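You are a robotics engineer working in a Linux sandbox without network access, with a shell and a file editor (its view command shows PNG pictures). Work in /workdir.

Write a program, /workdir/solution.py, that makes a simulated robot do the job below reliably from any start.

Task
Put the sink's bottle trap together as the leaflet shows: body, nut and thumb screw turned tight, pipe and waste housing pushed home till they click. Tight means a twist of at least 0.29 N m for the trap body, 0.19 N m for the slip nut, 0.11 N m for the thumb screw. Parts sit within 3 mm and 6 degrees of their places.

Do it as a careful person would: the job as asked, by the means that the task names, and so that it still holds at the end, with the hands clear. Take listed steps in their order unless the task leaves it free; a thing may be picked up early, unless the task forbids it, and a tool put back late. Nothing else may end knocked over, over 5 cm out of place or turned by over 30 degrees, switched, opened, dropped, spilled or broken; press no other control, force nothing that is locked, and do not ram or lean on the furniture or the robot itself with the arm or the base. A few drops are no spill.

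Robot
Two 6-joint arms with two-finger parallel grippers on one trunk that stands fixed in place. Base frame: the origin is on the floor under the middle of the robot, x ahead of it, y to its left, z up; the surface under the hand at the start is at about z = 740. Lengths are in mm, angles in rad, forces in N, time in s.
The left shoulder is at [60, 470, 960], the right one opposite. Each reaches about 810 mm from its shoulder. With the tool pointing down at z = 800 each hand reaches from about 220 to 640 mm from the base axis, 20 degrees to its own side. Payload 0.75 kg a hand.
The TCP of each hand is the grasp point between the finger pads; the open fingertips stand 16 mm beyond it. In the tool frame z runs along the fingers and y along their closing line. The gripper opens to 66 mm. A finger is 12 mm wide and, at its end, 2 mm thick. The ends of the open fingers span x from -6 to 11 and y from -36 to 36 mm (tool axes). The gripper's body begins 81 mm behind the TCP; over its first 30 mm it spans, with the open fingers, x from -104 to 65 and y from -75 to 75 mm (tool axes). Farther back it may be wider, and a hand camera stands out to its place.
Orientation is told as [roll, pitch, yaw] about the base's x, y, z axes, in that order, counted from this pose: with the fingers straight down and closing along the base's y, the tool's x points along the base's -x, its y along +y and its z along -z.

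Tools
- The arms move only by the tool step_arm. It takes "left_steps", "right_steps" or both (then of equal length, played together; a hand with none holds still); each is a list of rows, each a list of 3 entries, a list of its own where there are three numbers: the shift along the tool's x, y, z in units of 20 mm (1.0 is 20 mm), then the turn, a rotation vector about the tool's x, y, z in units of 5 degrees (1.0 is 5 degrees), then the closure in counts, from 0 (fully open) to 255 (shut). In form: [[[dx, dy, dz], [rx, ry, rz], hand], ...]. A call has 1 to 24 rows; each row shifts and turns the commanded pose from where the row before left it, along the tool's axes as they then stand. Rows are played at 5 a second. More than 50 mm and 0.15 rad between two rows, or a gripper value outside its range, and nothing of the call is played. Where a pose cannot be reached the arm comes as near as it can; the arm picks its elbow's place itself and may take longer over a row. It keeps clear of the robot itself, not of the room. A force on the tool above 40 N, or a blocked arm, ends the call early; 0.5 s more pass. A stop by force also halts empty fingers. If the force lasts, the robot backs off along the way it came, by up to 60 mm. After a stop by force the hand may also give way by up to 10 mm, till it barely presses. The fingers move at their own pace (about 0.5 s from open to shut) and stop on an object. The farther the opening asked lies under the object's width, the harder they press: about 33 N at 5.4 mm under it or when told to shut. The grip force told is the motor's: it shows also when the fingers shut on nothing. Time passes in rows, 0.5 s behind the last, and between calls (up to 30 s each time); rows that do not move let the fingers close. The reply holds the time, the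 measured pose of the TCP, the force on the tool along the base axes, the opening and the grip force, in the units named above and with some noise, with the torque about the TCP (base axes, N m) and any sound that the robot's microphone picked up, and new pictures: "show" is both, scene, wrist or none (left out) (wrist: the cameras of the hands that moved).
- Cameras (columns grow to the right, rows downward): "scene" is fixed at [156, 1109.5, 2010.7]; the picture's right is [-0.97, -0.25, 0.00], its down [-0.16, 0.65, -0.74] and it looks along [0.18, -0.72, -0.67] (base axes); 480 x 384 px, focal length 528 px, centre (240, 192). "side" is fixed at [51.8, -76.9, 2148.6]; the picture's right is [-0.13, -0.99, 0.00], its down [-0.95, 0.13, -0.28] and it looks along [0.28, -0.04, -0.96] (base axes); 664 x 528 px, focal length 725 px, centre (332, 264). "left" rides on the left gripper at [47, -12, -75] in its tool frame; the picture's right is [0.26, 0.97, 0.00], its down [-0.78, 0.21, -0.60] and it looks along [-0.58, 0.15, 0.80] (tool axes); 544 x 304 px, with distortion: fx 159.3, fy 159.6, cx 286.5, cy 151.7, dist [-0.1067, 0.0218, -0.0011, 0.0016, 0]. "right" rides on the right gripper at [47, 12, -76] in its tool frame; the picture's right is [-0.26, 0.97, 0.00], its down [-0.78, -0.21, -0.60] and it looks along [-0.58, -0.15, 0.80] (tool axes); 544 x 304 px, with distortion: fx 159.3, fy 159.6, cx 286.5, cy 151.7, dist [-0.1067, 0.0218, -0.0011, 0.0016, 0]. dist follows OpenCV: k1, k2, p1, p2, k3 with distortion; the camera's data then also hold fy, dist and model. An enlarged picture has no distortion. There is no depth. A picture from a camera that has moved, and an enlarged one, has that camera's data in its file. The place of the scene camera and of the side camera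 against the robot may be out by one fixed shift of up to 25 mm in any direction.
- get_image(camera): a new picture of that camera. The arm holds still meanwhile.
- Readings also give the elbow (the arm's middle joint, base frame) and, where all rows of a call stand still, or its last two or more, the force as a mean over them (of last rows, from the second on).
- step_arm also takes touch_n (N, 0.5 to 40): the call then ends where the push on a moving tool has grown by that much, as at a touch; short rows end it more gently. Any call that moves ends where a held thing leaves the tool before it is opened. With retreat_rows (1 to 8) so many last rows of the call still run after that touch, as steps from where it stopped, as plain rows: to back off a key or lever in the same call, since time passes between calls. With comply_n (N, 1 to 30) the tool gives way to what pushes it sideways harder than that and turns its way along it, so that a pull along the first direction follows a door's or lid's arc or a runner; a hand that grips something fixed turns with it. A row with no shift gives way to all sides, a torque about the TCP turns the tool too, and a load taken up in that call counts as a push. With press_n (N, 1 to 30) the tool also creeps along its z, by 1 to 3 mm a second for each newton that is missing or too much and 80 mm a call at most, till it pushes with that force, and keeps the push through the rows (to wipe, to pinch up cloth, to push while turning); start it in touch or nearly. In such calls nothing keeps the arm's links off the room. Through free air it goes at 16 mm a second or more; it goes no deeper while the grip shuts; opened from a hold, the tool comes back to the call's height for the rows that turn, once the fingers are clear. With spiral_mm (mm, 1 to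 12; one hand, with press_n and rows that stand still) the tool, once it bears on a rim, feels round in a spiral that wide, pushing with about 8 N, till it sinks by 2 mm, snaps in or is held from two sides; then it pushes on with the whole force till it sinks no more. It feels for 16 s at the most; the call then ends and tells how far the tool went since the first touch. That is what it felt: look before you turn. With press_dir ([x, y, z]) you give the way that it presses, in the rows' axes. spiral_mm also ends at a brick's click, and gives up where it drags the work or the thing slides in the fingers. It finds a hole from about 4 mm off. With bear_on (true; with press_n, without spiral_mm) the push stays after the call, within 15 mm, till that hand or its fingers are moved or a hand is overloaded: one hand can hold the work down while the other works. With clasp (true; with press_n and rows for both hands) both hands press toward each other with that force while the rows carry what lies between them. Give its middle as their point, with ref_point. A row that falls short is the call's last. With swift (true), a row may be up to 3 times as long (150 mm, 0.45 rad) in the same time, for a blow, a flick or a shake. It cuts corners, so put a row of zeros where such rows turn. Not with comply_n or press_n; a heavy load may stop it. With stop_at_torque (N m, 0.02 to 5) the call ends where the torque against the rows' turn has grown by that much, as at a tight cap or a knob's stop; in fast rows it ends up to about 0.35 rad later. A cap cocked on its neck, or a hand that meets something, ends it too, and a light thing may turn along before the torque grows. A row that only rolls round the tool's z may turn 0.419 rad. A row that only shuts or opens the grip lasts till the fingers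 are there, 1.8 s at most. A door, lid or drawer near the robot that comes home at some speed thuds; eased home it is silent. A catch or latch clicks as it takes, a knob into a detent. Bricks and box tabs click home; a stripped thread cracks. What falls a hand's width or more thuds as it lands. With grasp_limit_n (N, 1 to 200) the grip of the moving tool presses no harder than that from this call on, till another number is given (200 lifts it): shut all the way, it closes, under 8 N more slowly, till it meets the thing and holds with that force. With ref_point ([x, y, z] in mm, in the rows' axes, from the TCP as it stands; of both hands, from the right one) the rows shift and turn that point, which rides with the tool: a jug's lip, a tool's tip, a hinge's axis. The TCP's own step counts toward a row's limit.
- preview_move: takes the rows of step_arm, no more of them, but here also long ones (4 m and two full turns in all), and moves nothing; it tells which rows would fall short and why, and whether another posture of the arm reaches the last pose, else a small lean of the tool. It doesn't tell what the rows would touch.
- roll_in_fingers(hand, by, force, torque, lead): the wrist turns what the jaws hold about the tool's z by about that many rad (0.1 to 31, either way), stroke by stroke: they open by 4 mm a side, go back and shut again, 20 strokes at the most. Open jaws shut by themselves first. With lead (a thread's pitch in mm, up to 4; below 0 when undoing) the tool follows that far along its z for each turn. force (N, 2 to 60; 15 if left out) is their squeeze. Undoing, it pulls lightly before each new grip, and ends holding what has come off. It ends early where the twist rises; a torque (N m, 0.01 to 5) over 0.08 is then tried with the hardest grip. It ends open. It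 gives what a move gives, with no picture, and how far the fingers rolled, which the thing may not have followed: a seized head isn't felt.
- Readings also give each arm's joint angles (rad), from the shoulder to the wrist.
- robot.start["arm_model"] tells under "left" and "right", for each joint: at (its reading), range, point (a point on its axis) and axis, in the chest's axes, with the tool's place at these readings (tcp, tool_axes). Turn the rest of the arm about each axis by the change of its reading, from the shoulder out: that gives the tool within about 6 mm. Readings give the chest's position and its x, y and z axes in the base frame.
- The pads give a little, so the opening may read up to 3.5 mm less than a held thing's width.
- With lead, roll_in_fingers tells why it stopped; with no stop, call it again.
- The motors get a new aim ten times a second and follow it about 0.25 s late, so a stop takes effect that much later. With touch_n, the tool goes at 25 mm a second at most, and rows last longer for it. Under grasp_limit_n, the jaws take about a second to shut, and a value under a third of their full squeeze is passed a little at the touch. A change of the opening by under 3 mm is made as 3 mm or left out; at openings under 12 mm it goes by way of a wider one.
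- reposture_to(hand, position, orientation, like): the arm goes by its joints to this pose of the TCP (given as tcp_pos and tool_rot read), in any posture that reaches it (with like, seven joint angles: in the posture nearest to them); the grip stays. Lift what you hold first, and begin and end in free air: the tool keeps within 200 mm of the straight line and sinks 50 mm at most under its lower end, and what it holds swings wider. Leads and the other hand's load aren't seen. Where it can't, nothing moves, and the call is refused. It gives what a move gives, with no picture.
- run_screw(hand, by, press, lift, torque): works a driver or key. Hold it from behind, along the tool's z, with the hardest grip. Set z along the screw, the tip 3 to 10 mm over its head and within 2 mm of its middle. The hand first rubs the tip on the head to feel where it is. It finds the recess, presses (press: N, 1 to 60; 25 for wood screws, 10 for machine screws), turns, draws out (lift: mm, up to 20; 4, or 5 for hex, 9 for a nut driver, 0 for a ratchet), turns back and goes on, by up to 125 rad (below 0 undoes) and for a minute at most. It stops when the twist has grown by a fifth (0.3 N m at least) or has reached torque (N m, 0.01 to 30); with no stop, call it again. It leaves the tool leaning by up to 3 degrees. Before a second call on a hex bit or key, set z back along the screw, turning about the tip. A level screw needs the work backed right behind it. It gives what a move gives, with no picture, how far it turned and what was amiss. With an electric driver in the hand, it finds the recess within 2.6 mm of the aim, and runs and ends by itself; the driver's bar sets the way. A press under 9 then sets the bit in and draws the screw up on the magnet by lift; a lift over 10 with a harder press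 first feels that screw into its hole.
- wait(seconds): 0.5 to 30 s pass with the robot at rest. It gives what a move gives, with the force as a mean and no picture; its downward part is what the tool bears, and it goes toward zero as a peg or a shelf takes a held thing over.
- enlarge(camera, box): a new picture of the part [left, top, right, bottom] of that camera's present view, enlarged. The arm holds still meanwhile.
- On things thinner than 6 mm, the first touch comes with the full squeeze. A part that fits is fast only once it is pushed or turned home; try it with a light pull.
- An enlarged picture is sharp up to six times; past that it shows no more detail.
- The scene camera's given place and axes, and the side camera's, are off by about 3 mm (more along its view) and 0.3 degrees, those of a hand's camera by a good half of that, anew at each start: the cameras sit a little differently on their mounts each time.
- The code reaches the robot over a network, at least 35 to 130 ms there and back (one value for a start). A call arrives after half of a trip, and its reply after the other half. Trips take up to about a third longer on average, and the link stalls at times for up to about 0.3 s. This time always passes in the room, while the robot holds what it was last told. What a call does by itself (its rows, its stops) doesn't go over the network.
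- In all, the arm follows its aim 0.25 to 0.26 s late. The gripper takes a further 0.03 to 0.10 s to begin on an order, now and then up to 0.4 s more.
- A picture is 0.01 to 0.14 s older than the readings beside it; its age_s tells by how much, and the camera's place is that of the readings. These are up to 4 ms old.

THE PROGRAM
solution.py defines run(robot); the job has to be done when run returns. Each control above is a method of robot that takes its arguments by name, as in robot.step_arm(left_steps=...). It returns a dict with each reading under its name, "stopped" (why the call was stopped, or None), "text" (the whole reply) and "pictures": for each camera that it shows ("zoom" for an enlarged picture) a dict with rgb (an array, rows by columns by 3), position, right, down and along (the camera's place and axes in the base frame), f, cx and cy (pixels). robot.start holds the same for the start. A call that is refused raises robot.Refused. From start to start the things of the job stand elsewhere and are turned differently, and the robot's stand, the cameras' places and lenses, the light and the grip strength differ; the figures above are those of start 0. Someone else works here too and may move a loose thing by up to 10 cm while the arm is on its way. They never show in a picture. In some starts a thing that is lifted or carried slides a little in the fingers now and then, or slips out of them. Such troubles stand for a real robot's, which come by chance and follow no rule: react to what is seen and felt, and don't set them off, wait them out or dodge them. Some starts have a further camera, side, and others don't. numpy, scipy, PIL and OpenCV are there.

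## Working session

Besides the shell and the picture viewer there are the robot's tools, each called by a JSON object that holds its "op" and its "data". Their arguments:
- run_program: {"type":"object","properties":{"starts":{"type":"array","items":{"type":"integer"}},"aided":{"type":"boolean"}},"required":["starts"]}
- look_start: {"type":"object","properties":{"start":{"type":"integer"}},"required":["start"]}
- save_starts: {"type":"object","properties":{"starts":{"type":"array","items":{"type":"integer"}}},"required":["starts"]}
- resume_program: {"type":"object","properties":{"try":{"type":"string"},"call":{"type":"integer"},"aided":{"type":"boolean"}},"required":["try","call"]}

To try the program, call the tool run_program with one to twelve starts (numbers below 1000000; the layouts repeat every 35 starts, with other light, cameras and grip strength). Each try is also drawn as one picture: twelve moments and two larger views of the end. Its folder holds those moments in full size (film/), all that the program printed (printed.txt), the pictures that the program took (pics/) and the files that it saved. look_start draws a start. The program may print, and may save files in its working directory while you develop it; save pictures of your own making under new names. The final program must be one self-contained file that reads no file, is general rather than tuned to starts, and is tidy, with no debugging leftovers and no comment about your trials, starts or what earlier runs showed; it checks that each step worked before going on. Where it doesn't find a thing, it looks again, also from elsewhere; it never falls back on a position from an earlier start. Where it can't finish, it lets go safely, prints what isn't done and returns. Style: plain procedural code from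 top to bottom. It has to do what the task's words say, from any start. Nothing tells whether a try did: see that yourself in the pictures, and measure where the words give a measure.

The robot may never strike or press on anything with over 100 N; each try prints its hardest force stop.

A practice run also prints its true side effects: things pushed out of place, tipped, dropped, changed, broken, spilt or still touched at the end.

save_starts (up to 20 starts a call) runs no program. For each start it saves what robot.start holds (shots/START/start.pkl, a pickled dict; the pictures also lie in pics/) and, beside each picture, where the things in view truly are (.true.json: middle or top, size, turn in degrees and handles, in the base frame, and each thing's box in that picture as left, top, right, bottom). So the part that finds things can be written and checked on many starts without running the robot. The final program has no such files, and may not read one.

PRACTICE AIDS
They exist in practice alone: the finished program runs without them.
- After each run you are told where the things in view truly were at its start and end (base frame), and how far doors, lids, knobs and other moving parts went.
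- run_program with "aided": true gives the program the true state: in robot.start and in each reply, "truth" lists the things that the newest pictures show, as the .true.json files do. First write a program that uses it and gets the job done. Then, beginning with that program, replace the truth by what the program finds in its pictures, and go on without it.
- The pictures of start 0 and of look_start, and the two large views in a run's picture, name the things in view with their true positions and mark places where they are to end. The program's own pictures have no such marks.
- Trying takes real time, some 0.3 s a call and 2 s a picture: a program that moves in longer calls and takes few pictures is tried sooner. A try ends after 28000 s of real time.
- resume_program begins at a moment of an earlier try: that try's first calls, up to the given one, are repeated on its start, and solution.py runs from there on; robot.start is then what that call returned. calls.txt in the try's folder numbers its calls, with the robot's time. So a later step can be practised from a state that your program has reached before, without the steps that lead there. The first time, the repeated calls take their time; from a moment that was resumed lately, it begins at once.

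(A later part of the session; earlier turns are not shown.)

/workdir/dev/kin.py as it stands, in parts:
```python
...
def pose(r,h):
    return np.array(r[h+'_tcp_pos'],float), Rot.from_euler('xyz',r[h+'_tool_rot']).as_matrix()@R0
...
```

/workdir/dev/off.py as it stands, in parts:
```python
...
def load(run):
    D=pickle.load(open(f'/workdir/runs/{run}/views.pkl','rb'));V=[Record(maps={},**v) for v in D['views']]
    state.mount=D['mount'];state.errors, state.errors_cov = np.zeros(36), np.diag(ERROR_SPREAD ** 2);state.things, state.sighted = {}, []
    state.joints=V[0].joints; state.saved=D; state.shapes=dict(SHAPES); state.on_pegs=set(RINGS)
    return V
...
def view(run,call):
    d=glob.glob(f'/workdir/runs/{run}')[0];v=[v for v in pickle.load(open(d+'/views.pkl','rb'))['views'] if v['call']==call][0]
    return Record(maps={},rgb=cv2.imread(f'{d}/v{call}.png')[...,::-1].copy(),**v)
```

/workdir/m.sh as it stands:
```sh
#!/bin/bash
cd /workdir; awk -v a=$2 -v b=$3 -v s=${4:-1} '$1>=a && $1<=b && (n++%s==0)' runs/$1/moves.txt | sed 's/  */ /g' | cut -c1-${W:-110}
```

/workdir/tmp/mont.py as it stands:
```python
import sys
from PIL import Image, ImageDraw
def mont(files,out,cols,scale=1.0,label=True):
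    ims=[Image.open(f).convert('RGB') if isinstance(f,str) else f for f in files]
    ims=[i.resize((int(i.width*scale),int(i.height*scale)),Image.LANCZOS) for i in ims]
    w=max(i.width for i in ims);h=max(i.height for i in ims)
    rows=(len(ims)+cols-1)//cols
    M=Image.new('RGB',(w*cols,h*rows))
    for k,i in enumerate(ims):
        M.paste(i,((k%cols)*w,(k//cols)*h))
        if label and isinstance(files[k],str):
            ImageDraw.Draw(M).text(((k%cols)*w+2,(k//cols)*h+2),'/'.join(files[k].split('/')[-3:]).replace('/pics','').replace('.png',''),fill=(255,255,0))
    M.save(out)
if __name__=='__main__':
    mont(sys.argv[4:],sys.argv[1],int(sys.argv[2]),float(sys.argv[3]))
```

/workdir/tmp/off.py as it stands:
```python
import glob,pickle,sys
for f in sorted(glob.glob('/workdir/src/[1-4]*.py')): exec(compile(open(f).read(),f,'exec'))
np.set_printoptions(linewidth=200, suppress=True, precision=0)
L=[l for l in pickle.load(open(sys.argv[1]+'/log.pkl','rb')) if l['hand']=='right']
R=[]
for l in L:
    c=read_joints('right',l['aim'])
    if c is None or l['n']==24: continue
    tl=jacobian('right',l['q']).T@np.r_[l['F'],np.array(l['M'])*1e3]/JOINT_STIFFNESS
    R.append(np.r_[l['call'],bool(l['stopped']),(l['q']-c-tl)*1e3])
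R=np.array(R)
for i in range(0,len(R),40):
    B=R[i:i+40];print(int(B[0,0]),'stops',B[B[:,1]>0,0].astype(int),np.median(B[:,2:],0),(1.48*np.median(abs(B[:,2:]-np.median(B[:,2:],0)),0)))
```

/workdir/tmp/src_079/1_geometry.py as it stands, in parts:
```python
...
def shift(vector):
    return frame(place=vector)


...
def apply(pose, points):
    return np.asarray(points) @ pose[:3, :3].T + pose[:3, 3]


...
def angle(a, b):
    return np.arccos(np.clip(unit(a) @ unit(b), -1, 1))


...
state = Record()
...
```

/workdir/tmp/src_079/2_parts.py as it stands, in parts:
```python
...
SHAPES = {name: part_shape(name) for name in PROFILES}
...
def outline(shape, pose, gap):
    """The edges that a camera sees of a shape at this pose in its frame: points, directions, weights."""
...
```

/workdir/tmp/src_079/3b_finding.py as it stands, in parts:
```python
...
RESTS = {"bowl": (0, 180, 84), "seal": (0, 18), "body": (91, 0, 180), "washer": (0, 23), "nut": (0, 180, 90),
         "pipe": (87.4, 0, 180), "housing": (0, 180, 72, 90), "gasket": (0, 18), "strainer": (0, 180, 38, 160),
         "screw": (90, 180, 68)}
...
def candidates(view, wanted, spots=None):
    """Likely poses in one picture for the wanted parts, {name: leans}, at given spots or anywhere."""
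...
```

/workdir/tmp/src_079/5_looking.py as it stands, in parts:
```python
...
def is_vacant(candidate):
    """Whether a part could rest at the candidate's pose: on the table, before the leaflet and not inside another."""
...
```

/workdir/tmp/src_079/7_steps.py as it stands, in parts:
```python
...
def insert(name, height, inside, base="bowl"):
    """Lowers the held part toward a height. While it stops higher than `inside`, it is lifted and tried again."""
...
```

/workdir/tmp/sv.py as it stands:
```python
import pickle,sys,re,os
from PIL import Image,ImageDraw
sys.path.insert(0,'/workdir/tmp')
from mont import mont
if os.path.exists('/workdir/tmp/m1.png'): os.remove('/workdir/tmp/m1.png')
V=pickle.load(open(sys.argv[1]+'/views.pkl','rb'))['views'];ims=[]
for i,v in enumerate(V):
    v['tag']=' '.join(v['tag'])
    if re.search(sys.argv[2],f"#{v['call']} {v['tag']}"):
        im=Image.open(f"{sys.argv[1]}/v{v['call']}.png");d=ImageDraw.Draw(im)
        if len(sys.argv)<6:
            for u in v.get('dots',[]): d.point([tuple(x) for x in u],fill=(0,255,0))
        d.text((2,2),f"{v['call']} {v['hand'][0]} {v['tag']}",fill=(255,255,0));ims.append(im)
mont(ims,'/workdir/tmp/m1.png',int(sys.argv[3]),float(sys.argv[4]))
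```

```bash
cd /workdir && sed -n '22,52p' runs/079_start10/o.txt | cut -c1-150; cat src/3b_finding.py; python tmp/sv.py runs/079_start10 '^#(7[1-8]|9[0-5]) ' 4 .8
```

```text
#70 identify [634. 296. 785.] {'body'}
#74 l sight FAIL s0.45 h1.00 x29 bowl at [510.6 321.6 779.8] tilt 165.5
#76 l sight FAIL s0.56 h1.00 x26 bowl at [510.6 321.6 779.8] tilt 165.5
#78 l sight ok s0.86 h1.00 x19 bowl at [513.  320.8 777.2] tilt 168.6
#78 identify [515. 319. 765.] {'bowl'}
#82 l sight ok s0.70 h1.00 x0 pipe at [622.9 139.7 767.4] tilt 89.2
#82 identify [663. 140. 775.] {'pipe'}
#87 r sight ok s0.81 h1.00 x1 housing at [ 593.2 -185.2  752.1] tilt 0.3
#87 identify [ 592. -187.  774.] {'housing'}
#92 l sight FAIL s0.48 h1.00 x8 nut at [449.5  93.8 773.8] tilt 27.0
#94 l sight FAIL s0.41 h1.00 x8 nut at [449.5  93.8 773.8] tilt 27.0
#97 l sight FAIL s0.65 h1.00 x46 nut at [449.5  93.8 773.8] tilt 27.0
#99 l sight FAIL s0.39 h1.00 x38 nut at [449.5  93.8 773.8] tilt 27.0
#102 l sight FAIL s0.36 h1.00 x5 nut at [449.5  93.8 773.8] tilt 27.0
#105 l sight FAIL s0.47 h1.00 x6 nut at [449.5  93.8 773.8] tilt 27.0
#105 identify [451.  93. 770.] NOTHING
#127 l sight FAIL s0.46 h1.00 x12 nut at [443.6  99.4 790. ] tilt 153.3
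#129 l sight FAIL s0.40 h1.00 x7 nut at [443.6  99.4 790. ] tilt 153.3
#132 l sight FAIL s0.50 h1.00 x15 nut at [443.6  99.4 790. ] tilt 153.3
#134 l sight FAIL s0.39 h1.00 x11 nut at [443.6  99.4 790. ] tilt 153.3
#137 l sight FAIL s0.41 h1.00 x7 nut at [443.6  99.4 790. ] tilt 153.3
#140 l sight FAIL s0.44 h1.00 x0 nut at [443.6  99.4 790. ] tilt 153.3
#140 identify [448.  97. 774.] NOTHING
#144 l sight FAIL s0.51 h1.00 x38 nut at [445.7  96.4 771.6] tilt 2.5
#146 l sight FAIL s0.40 h1.00 x11 nut at [445.7  96.4 771.6] tilt 2.5
#149 l sight ok s0.63 h1.00 x5 nut at [446.   96.3 771.6] tilt 2.0
#149 identify [445.  64. 750.] {'nut'}
END done 0 t 346.3 cpu 60
# ---------------------------------------------------------------- finding parts in a picture

# The leans of its axis (degrees) at which a part comes to rest; the first is how it is laid out.
RESTS = {"bowl": (0, 180, 84), "seal": (0, 18), "body": (91, 0, 180), "washer": (0, 23), "nut": (0, 180, 90),
         "pipe": (87.4, 0, 180), "housing": (0, 180, 72, 90), "gasket": (0, 18), "strainer": (0, 180, 38, 160),
         "screw": (90, 180, 68)}
RINGS = ("seal", "washer", "gasket")
PEG_HEIGHT = 10.0


def resting_poses(shape, lean, level):
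    """The part's poses at rest over the origin, in steps of yaw."""
    outlet = max((pose[:2, 2] for _, pose in shape.pieces), key=norm)
    steps, rolls = max(1, int(max(shape.size, 32) * np.sin(lean))), [0]
    if norm(outlet) > .5 and steps > 1:
        rolls = np.array([1.31, -1.31]) - np.arctan2(outlet[1], outlet[0])
    elif norm(outlet) > .5:
        steps = 30
    for roll in rolls:
        for yaw in np.arange(steps) * 2 * PI / steps:
            turn = rot(Z * yaw) @ rot(Y * lean) @ rot(Z * roll)
            yield frame(turn, np.r_[-(turn @ shape.middle)[:2], level - (shape.hull @ turn[2]).min()])


def from_above(view):
    """The picture redrawn as if its camera looked straight down, at two pixels to the mm."""
    camera = tool_pose(view.hand, view.joints[view.hand]) @ camera_mount(view.hand)
    above = frame(pointing(0), camera[:3, 3])
    height = camera[2, 3] - BOARD_TOP - 15
    lens = np.array([[view.f, 0, view.centre[0]], [0, view.f, view.centre[1]], [0, 0, 1]])
    warp = np.diag([2 * height, 2 * height, 1]) @ (inv(above) @ camera)[:3, :3] @ np.linalg.inv(lens)
    rows, columns = view.rgb.shape[:2]
    corners = np.array([[0, 0, 1], [columns, 0, 1], [0, rows, 1], [columns, rows, 1]]) @ warp.T
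    corners = np.clip(corners[:, :2] / np.maximum(corners[:, 2:], .05), -1000, 1000)
    low = corners.min(0)
    warp = np.array([[1, 0, -low[0]], [0, 1, -low[1]], [0, 0, 1]]) @ warp
    rgb = cv2.warpPerspective(view.rgb, warp, (np.ptp(corners, axis=0) + 9).astype(int).tolist(),
                              borderMode=cv2.BORDER_REPLICATE)
    return Record(rgb=rgb, f=2 * height, centre=-low, maps={}, pose=above, to_view=inv(camera) @ above)


def busy_spots(view, top):
    """Places on the table where edges of many directions meet, as they do on a part."""
    maps = np.maximum(edge_maps(top, .35)[:, PAD:-PAD, PAD:-PAD], 0)
    busy = np.sort([cv2.GaussianBlur(m, (0, 0), 13) for m in maps], axis=0)[:8].mean(0)
    rows, columns = np.nonzero((busy == cv2.dilate(busy, np.ones((25, 25)))) & (busy > .0025))
    points = np.c_[np.c_[columns, rows] / .35 - top.centre, np.full(len(rows), top.f)] / 2
    seen = apply(top.to_view, points)
    spots = apply(top.pose, points)[in_picture(view, seen) & unhidden(view, seen)]
    return spots[(spots[:, 0] > 170) & (spots[:, 0] < 780) & (np.abs(spots[:, 1]) < 680)]


def tints(rgb):
    """Redness and yellowness of colours, free of their brightness."""
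    light = np.log(rgb + 8.0)
    return light[..., :2] - light[..., 1:]


def wood_tint(views):
    """The board's tint in a camera, by which that camera's colour cast is allowed for."""
    tint = tints(np.array([view.rgb[::4, ::4] for view in views])).reshape(-1, 2)
    warmth = tint @ [.5, .85]
    return np.median(tint[warmth > np.percentile(warmth, 90) - .2], 0)


def coloured_like(name, hand, rgb):
    """Which of these pixels have the colour of the part or of paper."""
    red, yellow = np.moveaxis(tints(rgb) - state.wood[hand], -1, 0)
    cool, crimson = -(1.05 * red + 1.75 * yellow), red - .55 * yellow
    light, burnt = np.log(rgb.mean(-1) + 8), rgb.min(-1) > 225
    if name == "seal":
        return (light < np.percentile(light, 65) - .55) & (cool < 1.9) & (crimson < .2)
    if name == "washer":
        return cool > 1.9
    if name == "gasket":
        return crimson > .17
    if name == "screw":
        return (yellow > .15) & (crimson < -.13)
    if name == "paper":
        return (np.abs(cool - .95) < .3) & (np.abs(crimson) < .07) & ~burnt
    return (cool > .55) & (cool < 2) & (crimson < .17) | burnt


def colour_match(name, view, shape, pose):
    """From 0 to 1: the part's colour inside its outline, none in its bore, and no leaflet round it."""
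    middle = apply(pose, shape.middle)
    across = unit(np.cross(middle, X))
    grid = np.linspace(-1.3, 1.3, 27) * shape.size
    points = (middle + grid[:, None, None] * across + grid[:, None] * unit(np.cross(middle, across))).reshape(-1, 3)
    points = points[in_picture(view, points) & unhidden(view, points)]
    inside = np.isfinite(ray_hits(shape, apply(inv(pose), points), unit(points) @ pose[:3, :3])).any(1)
    pixels = np.round(project(view, points)).astype(int)
    sides = ConvexHull(project(view, apply(pose, shape.hull))).equations
    outside = (pixels @ sides[:, :2].T + sides[:, 2]).max(1) > -1
    if inside.sum() < 5 or outside.sum() < 5:
        return 0
    rgb = view.rgb[pixels[:, 1], pixels[:, 0]]
    like = coloured_like(name, view.hand, rgb)
    bore = ~inside & ~outside
    merit = like[inside].mean() * (1 - .6 * like[bore].sum() / (bore.sum() + 15))
    return merit * (1 - .8 * coloured_like("paper", view.hand, rgb)[outside].mean())


def best_rests(top, name, lean, spot):
    """The few resting poses near a spot whose outlines match the edges best, with their scores."""
    shape = state.shapes[name]
    scale, radius = (.35, 26) if shape.size > 25 else (.6, 40)
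    scored = []
    for pose in resting_poses(shape, np.radians(lean), BOARD_TOP + PEG_HEIGHT * (name in state.on_pegs)):
        pose = inv(top.pose) @ shift(spot * [1, 1, 0]) @ pose
        scores = shift_scores(top, scale, *outline(shape, pose, shape.size / 10), radius)
        row, column = np.unravel_index(scores.argmax(), scores.shape)
        scored.append((scores.max(), shift(np.r_[column - radius, row - radius, 0] / (2 * scale)) @ pose))
    return sorted(scored, key=lambda pair: -pair[0])[:3]


def candidates(view, wanted, spots=None):
    """Likely poses in one picture for the wanted parts, {name: leans}, at given spots or anywhere."""
    top = from_above(view)
    spots = busy_spots(view, top) if spots is None else spots
    found = []
    for name, leans in wanted.items():
        shape = state.shapes[name]
        colour = cv2.blur(coloured_like(name, view.hand, top.rgb[::4, ::4]).astype(np.float32), (35, 35))
        bests = []
        for spot, lean in itertools.product(spots, leans):
            pixel = project(top, apply(inv(top.pose), spot)).astype(int) // 4
            column, row = np.clip(pixel, 0, np.array(colour.shape[::-1]) - 1)
            if colour[row, column] > (.15 if shape.size > 40 else .015):
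                bests += [(score * colour_match(name, view, shape, top.to_view @ pose), top.pose @ pose)
                          for score, pose in best_rests(top, name, lean, spot)]
        for score, pose in sorted(bests, key=lambda pair: -pair[0])[:5 + len(leans) // 3]:
            sway = .03 if len(leans) < 5 else .1
            thing = new_thing(name, pose, [3, 3, 6, sway, sway, .12])
            _, by_arms, by_own = expected_view(thing, view)
            thing.gain = np.linalg.solve(by_own, by_arms)
            sighting = match(view, thing) if score > .03 else None
            if sighting and sighting.share > .5:
                seen = top.pose @ inv(top.to_view) @ sighting.pose
                merit = sighting.support ** 2 * colour_match(name, view, shape, sighting.pose) * sighting.share ** .3
                found.append(Record(name=name, pose=seen, place=apply(seen, shape.middle), merit=merit, sighting=sighting))
    view.maps = {}
    return sorted(found, key=lambda candidate: -candidate.merit)
```

```bash
cd /workdir && sed -n '60,209p' src/3a_vision.py
```

```text
    for hand in HANDS:
        for corners in finger_points(view.widths[hand]):
            planes = ConvexHull(apply(to_camera @ tool_pose(hand, view.joints[hand]), corners)).equations
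            slope = points @ planes[:, :3].T + 1e-9
            cut = (1.2 - planes[:, 3]) / slope
            free &= np.where(slope < 0, cut, 0).max(1) > np.where(slope > 0, cut, 1).min(1)
    centres, radii = arm_balls(OTHER[view.hand], view.joints[OTHER[view.hand]], 0)
    centres, ways = apply(to_camera, centres[radii > 10]), unit(points)
    along = np.clip(ways @ centres.T, 0, norm(points, axis=1, keepdims=True))
    free &= (norm(along[..., None] * ways[:, None] - centres, axis=2) > radii[radii > 10]).all(1)
    for other in others:
        pose = expected_view(other, view)[0]
        middle = apply(pose, other.shape.middle)
        if len(points) and norm(np.cross(ways, middle), axis=1).min() < other.shape.size:
            hits = ray_hits(other.shape, apply(inv(pose), points), -ways @ pose[:3, :3])
            free &= ~((hits > 1) & (hits < norm(points, axis=1, keepdims=True))).any(1)
    return free


PAD = 200


def edge_maps(view, scale):
    """The picture's edges at a smaller scale, one padded map for each of twelve directions."""
    if scale not in view.maps:
        small = cv2.resize(view.rgb, None, fx=scale, fy=scale, interpolation=cv2.INTER_AREA)
        small = cv2.GaussianBlur(small.astype(np.float32), (0, 0), .6)
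        gx, gy = cv2.Scharr(small, -1, 1, 0) / 32, cv2.Scharr(small, -1, 0, 1) / 32
        a, b = (gx * gx - gy * gy).sum(2), (2 * gx * gy).sum(2)
        strength = np.hypot(a, b) / (.35 + small.mean(2) / 150) ** 2
        strength, way = strength / (strength + 36), np.arctan2(b, a)
        maps = [strength * (np.maximum(np.cos(way - k * PI / 6), 0) ** 4 - .15) for k in range(12)]
        view.maps[scale] = np.array([np.pad(cv2.GaussianBlur(m, (0, 0), 1), PAD) for m in maps], np.float32)
    return view.maps[scale]


def shift_scores(view, scale, points, ways, weights, radius):
    """How well an outline matches the picture's edges at each shift up to radius (scaled pixels)."""
    maps = edge_maps(view, scale)
    windows = np.lib.stride_tricks.sliding_window_view(maps, (2 * radius + 1,) * 2, axis=(1, 2))
    normals = edge_normals(view, points, ways)
    way = np.round(np.arctan2(normals[:, 1], normals[:, 0]) * 12 / PI).astype(int) % 12
    corner = np.round((project(view, points) + .5) * scale - .5).astype(int) + PAD - radius
    corner = np.clip(corner, 0, np.array(windows.shape[2:0:-1]) - 1)
    return np.tensordot(weights.astype(np.float32), windows[way, corner[:, 1], corner[:, 0]], 1) / weights.sum()


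def clear_outline(view, shape, pose, gap, others):
    points, ways, weights = outline(shape, pose, gap)
    keep = in_picture(view, points) & unhidden(view, points, others)
    keep[keep] = ~in_glare(view, points[keep])
    return points[keep], ways[keep], weights[keep], weights[keep].sum() / weights.sum()


def rough_fit(view, shape, pose, cov, others):
    """Searches the poses that the belief allows for the one whose outline matches best."""
    middle = apply(pose, shape.middle)
    points, ways, weights, _ = clear_outline(view, shape, pose, 2.5, others)
    if len(points) < 12:
        return pose
    scale = min(1.0, round(1.4 * middle[2] / view.f, 2))
    effect = scale * np.array([pixel_effect(view, points, np.tile(n, (len(points), 1)), middle) for n in np.eye(2)])
    slide = effect.mean(1)
    slide_cov = slide @ cov @ slide.T + .01 * np.eye(2)
    per_slide = cov @ slide.T @ np.linalg.inv(slide_cov)
    rest = np.linalg.cholesky(cov - per_slide @ slide @ cov + 1e-10 * np.eye(6))
    across = scale * pixel_effect(view, points, edge_normals(view, points, ways), middle)
    _, sizes, modes = np.linalg.svd(across @ rest / np.sqrt(len(points)), full_matrices=False)
    radius = int(np.clip(3 * np.sqrt(slide_cov.diagonal().max()), 1, 70))
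    slides = np.stack(np.meshgrid(*[np.arange(-radius, radius + 1)] * 2), -1)
    penalty = ((slides @ np.linalg.inv(slide_cov)) * slides).sum(2)
    counts = [min(int(2.2 * size + .3), most) for size, most in zip(sizes, (5, 2, 1))]
    best = (-np.inf, pose)
    for amounts in itertools.product(*[np.arange(-n, n + 1) * 2.6 / (n + .5) for n in counts]):
        twist = rest @ (amounts @ modes[:3])
        move = twisted(np.eye(4), twist, middle)
        scores = shift_scores(view, scale, apply(move, points), ways @ move[:3, :3].T, weights, radius)
        scores = scores - .004 * (penalty + np.dot(amounts, amounts))
        if scores.max() > best[0]:
            best = (scores.max(), twisted(pose, twist + per_slide @ slides.reshape(-1, 2)[scores.argmax()], middle))
    return best[1]


def edges_across(image, pixels, normals, span):
    """The four strongest edges on a line across each outline point: offsets and strengths."""
    steps = np.arange(-span - 1.5, span + 1.6, .5)
    colours = 0
    for aside in (-1.5, 0, 1.5):
        start = pixels + aside * np.c_[-normals[:, 1], normals[:, 0]]
        at = (start[:, None] + steps[:, None] * normals[:, None]).astype(np.float32)
        colours = colours + cv2.remap(image, at[..., 0], at[..., 1], cv2.INTER_CUBIC, borderMode=cv2.BORDER_REPLICATE) / 3
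    contrast = norm(colours[:, 2:] - colours[:, :-2], axis=2) / (.35 + colours[:, 1:-1].mean(2) / 150)
    a, b, c = contrast[:, :-2], contrast[:, 1:-1], contrast[:, 2:]
    peaks = np.where((b > a) & (b >= c), b, 0)
    offsets = steps[2:-2] + np.clip(.25 * (a - c) / np.minimum(a - 2 * b + c, -1e-6), -1, 1)
    order = np.argsort(-peaks, 1)[:, :4]
    return np.take_along_axis(offsets, order, 1), np.take_along_axis(peaks, order, 1)


def ring_colour(view, ring, pose, others):
    """The share of a ring's wall that shows its colour. By its edges alone, any round rim passes for a ring."""
    radius = ring.shape.pieces[0][0][:2, 0].mean()
    points = apply(pose, [radius * heading(yaw) + ring.shape.middle for yaw in np.arange(60) * PI / 30])
    points = points[in_picture(view, points) & unhidden(view, points, others)]
    columns, rows = np.round(project(view, points)).astype(int).T
    return (coloured_like(ring.name, view.hand, view.rgb)[rows, columns].sum() + 1) / (len(points) + 1)


def match(view, thing, others=()):
    """Fits the thing's outline to a picture. The result's support is the share of it found as edges."""
    shape = thing.shape
    expected, by_arms, by_own = expected_view(thing, view)
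    by_arms = by_arms - by_own @ thing.gain
    sight = apply(expected, shape.middle)
    noise = np.diag([.12] * 3 + [.012] * 3) ** 2
    noise[:3, :3] += np.outer(sight, sight) * (.2 / shape.size) ** 2
    cov = by_arms @ state.errors_cov @ by_arms.T + by_own @ thing.cov @ by_own.T + 4 * noise
    belief = np.linalg.inv(cov)
    pose = rough_fit(view, shape, expected, cov, others)
    if norm(pose_gap(shape, pose, expected) * np.repeat([1, shape.size], 3)) > 4:
        pose = rough_fit(view, shape, pose, np.linalg.inv(belief + np.diag([.1] * 3 + [100] * 3)), others)
    image = cv2.GaussianBlur(view.rgb.astype(np.float32), (0, 0), .7)
    zoom = view.f / sight[2]
    result = Record(hand=view.hand, joints=view.joints, support=0, share=0, age=0, pose=pose, surprise=0)
    for slack in (.6 * zoom + .5, .3 * zoom + .6, .15 * zoom + .6, .05 * zoom + .65, .05 * zoom + .65):
        points, ways, weights, result.share = clear_outline(view, shape, pose, 1, others)
        if len(points) < 30:
            return result
        middle = apply(pose, shape.middle)
        normals = edge_normals(view, points, ways)
        offsets, strengths = edges_across(image, project(view, points), normals, int(3 * slack + 2))
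        quality = strengths ** 2 / (strengths ** 2 + 36) * np.sqrt(strengths / (strengths[:, :1] + 1e-6))
        effect = pixel_effect(view, points, normals, middle)
        moved, twist = pose_gap(shape, pose, expected), np.zeros(6)
        for _ in range(8):
            odds = quality * np.exp(-.5 * ((offsets - (effect @ twist)[:, None]) / slack) ** 2)
            odds *= weights[:, None] / (odds.sum(1, keepdims=True) + .15)
            normal, pull = effect.T * odds.sum(1) @ effect / 4, effect.T @ (odds * offsets).sum(1) / 4
            twist = np.linalg.solve(normal + belief, pull - belief @ moved)
        result.pose, pose = pose, twisted(pose, twist, middle)
    result.offset = np.linalg.solve(normal + np.diag([1e-4] * 3 + [1] * 3), pull)
    result.weight = np.linalg.solve(np.eye(6) + normal @ noise, normal)
    by_direction = np.linalg.solve(normals.T * weights @ normals + np.eye(2), normals.T * odds.sum(1) @ normals)
    result.support = min(odds.sum() / weights.sum(), np.linalg.eigvals(by_direction).real.min() + .1)
    if thing.name in RINGS:
        result.support = min(result.support, ring_colour(view, thing, pose, others) + .1)
    result.surprise = (moved + twist) @ belief @ (moved + twist)
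    return result
```

View /workdir/tmp/m1.png

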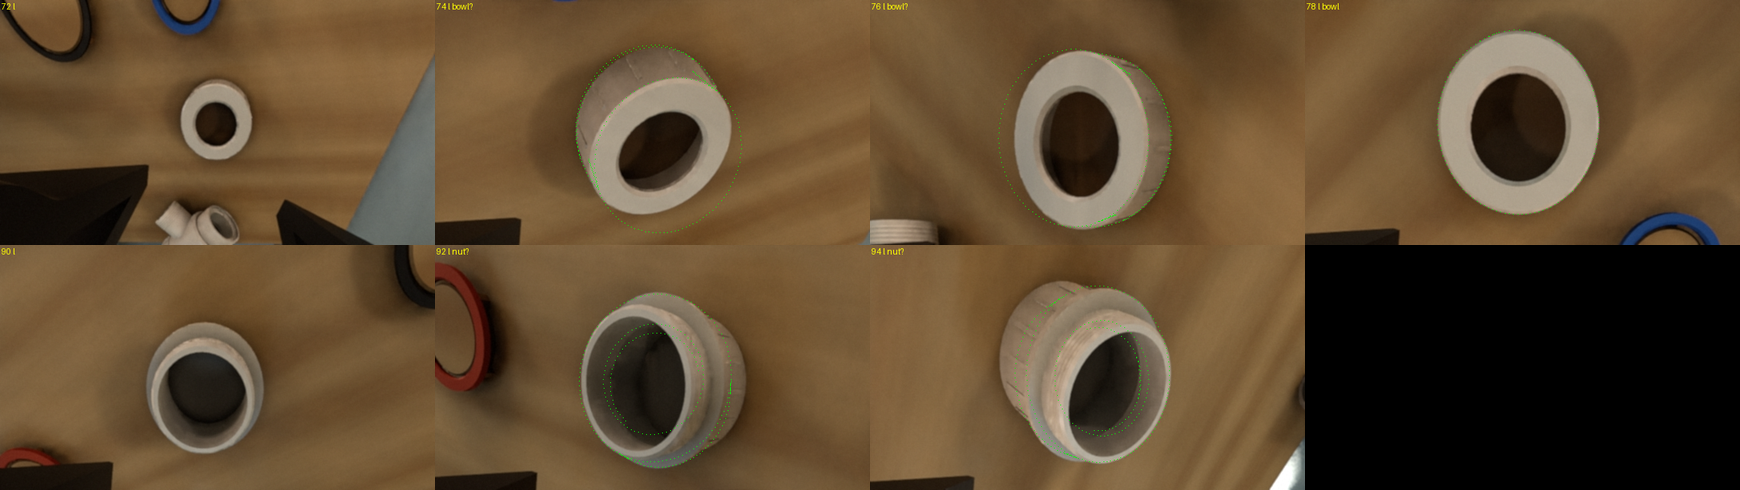

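```bash
cd /workdir && cat > tmp/c10.py <<'E'
import sys;sys.path.insert(0,'dev')
from off import *
V=load('079_start10');D=state.saved;state.errors=D['errors'];state.errors_cov=D['cov'];state.wood=D['wood']
state.board=shift([498,80,752]);state.leaflet_x=688;state.leaflet_y=0
v=view('079_start10',72)
names=['bowl','nut','pipe','housing']
for leans in (RESTS, dict.fromkeys(names, range(0, 181, 15))):
  for c in candidates(v,{n:leans[n] for n in names},[np.array([515.,319,765])])[:8]:
    print(c.name,round(c.merit,2),round(c.sighting.support,2),c.place.round(),np.degrees(angle(c.pose[:3,2],Z)).round(),is_vacant(c),apply(c.pose,SHAPES[c.name].hull)[:,2].min().round(),outline(SHAPES[c.name],c.sighting.pose,1)[2].sum().round())
  print()
E
timeout 300 python tmp/c10.py
```

```text
nut 0.5 0.75 [516. 320. 761.] 1.0 True 751.0 345.0
bowl 0.33 0.75 [514. 321. 759.] 171.0 True 734.0 230.0
housing 0.26 0.57 [515. 320. 772.] 174.0 True 751.0 404.0
nut 0.25 0.57 [515. 320. 762.] 175.0 True 750.0 379.0
pipe 0.17 0.57 [498. 327. 803.] 172.0 True 759.0 376.0
pipe 0.12 0.44 [501. 327. 793.] 5.0 True 749.0 340.0
bowl 0.11 0.47 [511. 319. 768.] 89.0 True 739.0 429.0
bowl 0.11 0.46 [509. 322. 771.] 0.0 True 750.0 453.0

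nut 0.5 0.75 [516. 320. 761.] 1.0 True 751.0 345.0
nut 0.49 0.75 [516. 320. 762.] 2.0 True 751.0 346.0
bowl 0.45 0.84 [516. 320. 759.] 166.0 True 732.0 200.0
bowl 0.45 0.84 [516. 319. 759.] 165.0 True 732.0 195.0
bowl 0.43 0.84 [517. 319. 759.] 162.0 True 732.0 197.0
nut 0.41 0.68 [516. 320. 762.] 157.0 True 742.0 290.0
nut 0.41 0.68 [516. 320. 762.] 157.0 True 742.0 290.0
nut 0.4 0.67 [516. 320. 762.] 156.0 True 742.0 295.0
```

```bash
cd /workdir && sed -n '/checkpoint body/,/checkpoint washer/p' runs/079_start12/o.txt | tail -32 | cut -c1-150; sed -n '/checkpoint washer/,/checkpoint nut/p' runs/079_start12/o.txt | grep -v back_off | sed -n '14,40p' | cut -c1-150
```

```text
   width 3.7 32.8
#657 PUT washer at [370. -30. 752.] lean 0.0
#661 l sight ok s0.79 h0.60 x0 s0.79 h0.60 x0 washer at [371.1 -30.  781.3] tilt 0.4 in hand [  1.9 -18.4  19.6] axis [  3.6   1.7 -57.2]
#672 l steer 11 steps HIT rad -1.1 tan -0.2 z 0.7 F [-8.0, 12.2, 6.2] reach 588
#682 back_off rad [ 2.   1.8  1.4  4.9  2.6  0.5 -0.7 -0.5] tan 0.7
#683 l sight ok s0.83 h0.85 x0 s0.83 h0.85 x0 washer at [369.2 -29.8 752. ] tilt 1.1
#683 PICK washer right w 4.1 wall 18.45 tilt 1 slant -0.00 cost 0.15
#688 r sight ok s0.84 h0.86 x1 s0.84 h0.86 x0 washer at [369.1 -29.7 751.8] tilt 0.9
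#709 r steer 21 steps ok rad -1.5 tan -0.4 z -1.5 F [-2.6, -4.8, 1.3] reach 540
#710 r sight ok s0.85 h0.77 x0 s0.85 h0.77 x0 washer at [369.1 -29.7 751.9] tilt 0.9
#716 r steer 6 steps ok rad -0.8 tan -0.3 z 0.6 F [-1.1, -1.8, 2.4] reach 540
#725 back_off rad [-0.7 -0.3 -0.7  0.5 -1.3 -2.5  0.1  2.2] tan 0.2
#726 r sight ok s0.82 h0.53 x1 s0.82 h0.53 x1 washer at [368.  -30.7 816. ] tilt 0.9 in hand [  3.2 -19.4  19.8] axis [ -0.3   0.7 -57.3]
   width 3.7 33.0
#731 r sight ok s0.83 h0.53 x0 s0.82 h0.53 x0 washer at [ 368.9 -166.8  896.4] tilt 0.6 in hand [  3.2 -19.4  19.8] axis [ -0.4   0.5 -57.3]
#731 r sight ok s0.81 h0.82 x0 s0.81 h0.82 x0 bowl at [ 369.7 -165.3  752.4] tilt 0.0
#739 r steer 7 steps HIT rad 1.0 tan 0.8 z 4.5 F [-0.3, -0.2, 6.5] reach 434
#748 back_off rad [ 0.1  1.3  3.9  3.7 -0.  -3.2] tan 1.0
#750 r sight ok s0.73 h0.89 x0 s0.73 h0.89 x0 bowl at [ 369.7 -164.6  752.4] tilt 0.1
#750 r sight ok s0.81 h1.00 x1 s0.81 h0.99 x8 washer at [ 368.7 -164.6  862.1] tilt 3.3
#752 r sight ok s0.76 h0.85 x1 bowl at [ 369.7 -164.7  752.2] tilt 0.1
#752 r sight ok s0.82 h0.87 x0 s0.82 h0.87 x0 washer at [ 368.6 -164.6  862.2] tilt 3.6
#752 SEAT washer seat [ -0.3  -1.1 110. ] tilt 3.6 bowl [ 369.7 -164.7  752.2]
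#757 r sight ok s0.79 h0.83 x5 s0.79 h0.82 x0 bowl at [ 369.7 -164.9  752.3] tilt 0.1
#766 r steer 9 steps ok rad -0.3 tan -0.3 z 0.5 F [0.3, 1.1, 2.9] reach 447
#776 back_off rad [-0.1  1.   3.5  1.6 -0.  -0.8  1.3] tan 1.0
#779 r sight ok s0.67 h0.86 x2 s0.67 h0.86 x1 bowl at [ 367.  -168.2  752.1] tilt 0.0
#779 r sight ok s0.79 h1.00 x1 s0.80 h1.00 x6 washer at [ 367.  -168.   861.6] tilt 0.9
#781 r sight ok s0.66 h0.85 x0 bowl at [ 367.1 -168.1  752.1] tilt 0.0
#781 r sight ok s0.82 h0.79 x1 s0.82 h0.79 x0 washer at [ 367.5 -167.6  860.7] tilt 0.4
#781 SEAT washer seat [ -0.4   0.5 108.6] tilt 0.4 bowl [ 367.1 -168.1  752.1]
== checkpoint washer call 782 t 1045.5
#844 r sight ok s0.85 h1.00 x2 s0.85 h1.00 x0 nut at [372.1 -32.4 751.6] tilt 0.1
#850 r steer 6 steps ok rad -0.6 tan -0.4 z 0.4 F [-0.8, -1.3, 2.7] reach 537
#851 r sight ok s0.84 h1.00 x1 s0.84 h1.00 x0 nut at [372.1 -32.4 751.7] tilt 0.1
#858 r steer 7 steps ok rad -0.1 tan -0.4 z -0.4 F [0.7, 0.5, 2.5] reach 537
#868 r sight ok s0.82 h0.84 x0 s0.82 h0.84 x0 nut at [369.8 -36.2 814.1] tilt 0.3 in hand [-0.1 -1.1 15.8] axis [  0.    0.  -57.3]
   width 53.8 31.5
#874 r sight ok s0.82 h0.84 x0 s0.82 h0.84 x0 nut at [ 368.5 -169.9  899.2] tilt 0.2 in hand [-0.1 -1.1 15.8] axis [  0.   -0.  -57.3]
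#874 r sight ok s0.71 h0.61 x1 s0.71 h0.61 x1 bowl at [ 367.  -168.4  752.3] tilt 0.1
#879 l sight ok s0.75 h1.00 x3 s0.75 h1.00 x1 bowl at [ 367.  -168.7  751.9] tilt 0.3
#884 l sight ok s0.73 h0.93 x2 s0.73 h0.93 x0 bowl at [ 367.1 -168.5  751.8] tilt 0.3
#893 STEADY h 72 lift 0 w 53.5
#894 r sight ok s0.83 h0.84 x0 s0.82 h0.84 x0 nut at [ 369.6 -170.1  898.2] tilt 0.2 in hand [-0.1 -1.1 15.8] axis [  0.   -0.  -57.3]
#894 r sight ok s0.65 h0.48 x1 s0.66 h0.48 x1 bowl at [ 366.5 -169.9  752.9] tilt 0.4
#901 r steer 5 steps HIT rad 2.4 tan -1.2 z 17.0 F [0.7, -1.8, 11.1] reach 429
#910 r sight ok s0.82 h0.84 x2 s0.81 h0.84 x0 nut at [ 375.3 -165.8  910.7] tilt 2.7 in hand [-0.1 -1.1 15.8] axis [  0.5  -0.1 -57.3]
#910 r sight ok new s0.63 h0.40 x1 s0.66 h0.42 x0 bowl at [ 367.3 -169.6  752.9] tilt 0.3
#919 r steer 7 steps HIT rad 0.9 tan -4.4 z 12.4 F [2.5, -1.5, 6.8] reach 430
#930 r sight ok s0.79 h0.84 x1 s0.80 h0.84 x0 nut at [ 373.2 -171.7  905.1] tilt 2.1 in hand [-0.1 -1.1 15.7] axis [  0.8  -0.2 -57.3]
#930 r sight ok s0.65 h0.42 x1 s0.65 h0.42 x0 bowl at [ 367.1 -169.6  752.9] tilt 0.2
#939 r steer 8 steps HIT rad 0.6 tan 1.4 z 8.4 F [1.7, 2.0, 10.3] reach 430
#946 r sight ok s0.81 h0.88 x1 s0.81 h0.88 x1 nut at [ 367.2 -170.5  857.9] tilt 0.6
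#957 stroke False drag 0.091806640625 -2.87:0.00 -1.21:0.19 0.47:0.19 2.14:0.18 2.62:0.16 w 53.1
#960 r sight ok s0.82 h0.89 x2 s0.83 h0.89 x1 nut at [ 368.2 -172.   856.6] tilt 2.7
#964 r steer 4 steps ok rad 6.7 tan 1.1 z 0.2 F [3.1, 3.6, 1.1] reach 428
#973 stroke False drag 0.08385498046875 -2.88:-0.06 -1.21:0.22 0.46:0.14 2.14:0.25 2.62:0.21 w 53.0
#976 r sight ok s0.80 h0.83 x2 s0.76 h0.83 x1 nut at [ 366.  -173.7  854. ] tilt 3.3
   !! 988 stopped in row 13 (right hand): the torque grew by the amount asked
```

```bash
cd /workdir && ./m.sh 079_start12 893 945 | cut -c1-100; python tmp/sv.py runs/079_start12 '^#(874|884|894|910|930|946) ' 3 1; cat tmp/ins.py
```

```text
893 l 3 r702.2 t-617.6 z825.1 F -3 0 2.3 Mz -0.04 w 53.5 30.6 q6 -0.24 lag 4 14 9 8 6 -5 grasp_limit
895 r 3 r431.9 t425.6 z911.0 F 5 -1 0.6 Mz 0.09 w 53.8 31.6 q6 -2.60 lag -6 3 -13 3 6 -24 
896 r 3 r428.0 t425.2 z905.6 F 7 -0 -0.3 Mz 0.05 w 53.8 31.9 q6 -2.60 lag -5 6 -9 2 1 -15 
897 r 5 r429.2 t425.5 z906.3 F 5 -1 1.3 Mz 0.04 w 53.8 31.9 q6 -2.60 lag -5 -1 -5 2 -1 -16 
898 r 1 r428.5 t425.5 z901.1 F 1 1 2.4 Mz 0.04 w 53.8 32.4 q6 -2.60 lag -5 -11 0 1 -4 -16 
899 r 1 r428.3 t425.4 z893.5 F 1 -0 3.4 Mz -0.02 w 53.8 32.1 q6 -2.59 lag -6 -13 3 1 -4 -14 
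900 r 1 r429.9 t425.7 z886.0 F -1 -0 2.1 Mz 0.0 w 53.8 32.0 q6 -2.60 lag -6 -11 -4 1 1 -14 
901 r 1 r431.0 t424.2 z884.6 F -1 -2 11.1 Mz 0.03 w 53.8 31.9 q6 -2.59 lag -6 -17 -12 -4 9 -13 
902 r 1 r430.9 t422.5 z884.1 F -1 -3 5.7 Mz -0.03 w 53.8 32.0 q6 -2.60 lag -12 -3 -1 -3 7 -13 
903 r 1 r431.1 t422.4 z884.2 F 1 -1 1.9 Mz -0.07 w 53.8 32.2 q6 -2.60 lag -8 2 2 2 7 -15 
904 r 1 r433.3 t422.7 z887.0 F 0 0 -4.4 Mz -0.08 w 53.8 32.0 q6 -2.60 lag -8 14 7 4 5 -18 
905 r 1 r432.1 t422.9 z892.0 F 1 0 -5.0 Mz -0.03 w 53.8 32.0 q6 -2.60 lag -7 13 9 4 3 -17 
906 r 1 r431.4 t423.2 z897.0 F 0 0 -3.8 Mz -0.12 w 53.8 32.0 q6 -2.60 lag -6 13 8 4 3 -17 
907 r 1 r431.3 t422.9 z898.2 F -0 -0 -4.8 Mz -0.04 w 53.8 32.4 q6 -2.60 lag -5 14 6 5 4 -17 
908 r 3 r433.0 t423.1 z929.6 F -0 -0 -4.7 Mz -0.06 w 53.8 32.2 q6 -2.60 lag -4 17 0 6 7 -19 
909 r 2 r437.9 t423.6 z927.1 F 2 -0 1.0 Mz 0.0 w 53.8 32.0 q6 -2.60 lag -3 0 -18 5 11 -18 
911 r 3 r429.1 t425.2 z923.8 F 2 0 2.7 Mz 0.07 w 53.8 32.9 q6 -2.60 lag -7 -8 -5 5 -1 -24 
912 r 3 r426.3 t425.2 z920.0 F -5 -1 0.0 Mz -0.03 w 53.8 31.8 q6 -2.60 lag -6 -11 2 8 3 -25 
913 r 5 r432.7 t425.3 z921.1 F 0 -1 2.5 Mz -0.04 w 53.8 31.6 q6 -2.60 lag -5 -9 -8 7 6 -25 
914 r 1 r430.3 t425.3 z913.3 F 1 -1 2.7 Mz -0.02 w 53.8 31.8 q6 -2.60 lag -5 -9 -9 7 6 -24 
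915 r 1 r429.8 t425.4 z906.3 F 1 -0 2.4 Mz -0.06 w 53.8 31.7 q6 -2.60 lag -4 -11 -10 7 8 -23 
916 r 1 r430.2 t425.3 z897.3 F -1 0 2.5 Mz -0.03 w 53.8 31.9 q6 -2.60 lag -4 -9 -10 7 5 -21 
917 r 1 r430.3 t425.1 z888.8 F 2 -1 2.6 Mz -0.03 w 53.8 31.8 q6 -2.60 lag -4 -5 -14 6 9 -20 
918 r 1 r430.4 t422.7 z883.7 F 2 -0 4.2 Mz -0.06 w 53.8 32.3 q6 -2.60 lag -6 -10 -15 1 8 -19 
919 r 1 r430.2 t419.5 z880.1 F 1 -3 6.8 Mz 0.02 w 53.8 31.8 q6 -2.60 lag -14 -15 -15 -2 9 -22 
920 r 1 r430.4 t419.2 z879.7 F -0 -1 2.2 Mz 0.04 w 53.8 31.8 q6 -2.60 lag -10 -7 -9 1 6 -22 
921 r 1 r430.4 t419.3 z879.7 F -3 -0 -3.0 Mz 0.02 w 53.8 31.9 q6 -2.60 lag -10 8 2 2 2 -22 
922 r 1 r430.1 t419.5 z880.5 F -1 -0 -3.3 Mz 0.03 w 53.8 31.4 q6 -2.60 lag -11 12 0 4 7 -22 
923 r 1 r430.4 t419.6 z880.7 F 3 -1 -2.3 Mz 0.05 w 53.8 32.0 q6 -2.60 lag -11 18 -1 4 8 -22 
924 r 1 r432.4 t420.7 z884.5 F 6 -1 -1.4 Mz 0.11 w 53.8 31.7 q6 -2.60 lag -10 14 -1 7 1 -22 
925 r 1 r431.3 t420.7 z890.4 F 6 0 -2.8 Mz 0.04 w 53.8 31.7 q6 -2.60 lag -9 11 0 7 0 -21 
926 r 1 r430.1 t420.6 z892.4 F 4 -0 -3.3 Mz 0.0 w 53.8 31.7 q6 -2.60 lag -6 14 0 7 -1 -18 
927 r 1 r429.1 t420.6 z893.1 F -0 1 -4.7 Mz 0.0 w 53.8 32.2 q6 -2.60 lag -4 14 2 8 2 -16 
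928 r 3 r427.8 t420.0 z923.4 F 1 -1 -4.7 Mz 0.02 w 53.8 32.3 q6 -2.60 lag -3 11 10 5 -2 -18 
929 r 2 r432.2 t419.9 z920.8 F 3 -0 1.5 Mz 0.06 w 53.8 32.2 q6 -2.60 lag -3 -7 -7 4 6 -17 
931 r 3 r427.3 t425.3 z915.3 F -8 -0 -0.6 Mz 0.09 w 53.8 32.2 q6 -2.59 lag -4 -8 3 -2 3 -18 
932 r 5 r434.1 t425.7 z917.8 F 2 -1 1.8 Mz 0.05 w 53.8 31.9 q6 -2.59 lag -3 -5 -14 -2 8 -17 
933 r 1 r430.1 t425.8 z909.2 F 1 0 1.9 Mz 0.05 w 53.8 32.0 q6 -2.59 lag -2 -6 -10 -1 7 -15 
934 r 1 r430.9 t425.8 z902.4 F 1 -0 1.5 Mz 0.02 w 53.8 32.5 q6 -2.59 lag -1 -6 -16 -2 9 -13 
935 r 1 r429.5 t425.8 z895.0 F 1 -0 3.2 Mz 0.03 w 53.8 32.4 q6 -2.59 lag 0 -7 -17 -3 11 -12 
936 r 1 r429.5 t425.6 z887.0 F 1 -1 1.8 Mz 0.02 w 53.8 31.7 q6 -2.59 lag 0 -7 -17 -3 11 -10 
937 r 1 r429.0 t425.9 z879.2 F 1 0 2.2 Mz -0.03 w 53.8 32.0 q6 -2.59 lag 1 -6 -14 -3 7 -9 
938 r 1 r429.4 t426.8 z876.2 F -0 0 3.0 Mz -0.04 w 53.8 32.1 q6 -2.59 lag 2 -8 -14 1 8 -7 
939 r 1 r429.7 t426.8 z876.0 F 3 0 10.3 Mz -0.04 w 53.8 31.7 q6 -2.59 lag 5 -13 -18 1 15 -5 
940 r 1 r429.7 t426.9 z876.0 F 3 -0 10.8 Mz -0.09 w 53.8 32.0 q6 -2.59 lag 5 -12 -18 0 15 -4 
941 r 24 r429.3 t426.6 z874.0 F 1 1 7.8 Mz 0.09 w 53.8 31.9 q6 0.73 lag 4 -16 -10 1 5 -26 stop_at_to
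942 r 15 r429.5 t426.3 z872.3 F -1 -1 8.1 Mz 0.14 w 53.8 32.3 q6 2.82 lag 2 -15 -9 5 1 -29 stop_at_t
943 r 1 r429.5 t426.3 z872.3 F -7 -0 1.7 Mz 0.05 w 53.8 31.6 q6 2.82 lag 0 -1 -2 4 6 -26 
944 r 3 r429.2 t426.0 z872.3 F -3 -0 -0.2 Mz -0.01 w 65.8 0.1 q6 2.82 lag 0 -1 -2 3 7 -25 grasp_limi
945 r 15 r430.9 t425.9 z872.4 F 2 1 0.1 Mz -0.05 w 65.8 0.1 q6 -2.86 lag -1 -1 -1 6 -1 -10 
import re,glob,sys
SE={'body':33,'nut':99,'pipe':93,'housing':144,'strainer':174.5,'screw':162.5,'washer':105.8}
for f in sorted(sum([glob.glob(f'runs/{a}_*/o.txt') for a in sys.argv[1:]],[])):
    cur=None;out={};over=False
    for l in open(f):
        m=re.search(r'sight (ok|FAIL).* (\w+) at \[.*in hand',l)
        if m and m[2]!='bowl': cur=m[2];over=False;c=l.split()[0]
        elif cur and re.search(r'sight .* bowl at',l) and l.split()[0]==c: over=True
        elif 'steer' in l and over:
            m=re.search(r'(ok|HIT) rad (\S+) tan (\S+) z (\S+)',l);over=False
            if cur in SE: out.setdefault(cur,[]).append(f'({m[2]},{m[3]}){SE[cur]+float(m[4]):.1f}')
    print(f.split('/')[1][2:],' | '.join(k+' '+' '.join(v) for k,v in out.items()))
```

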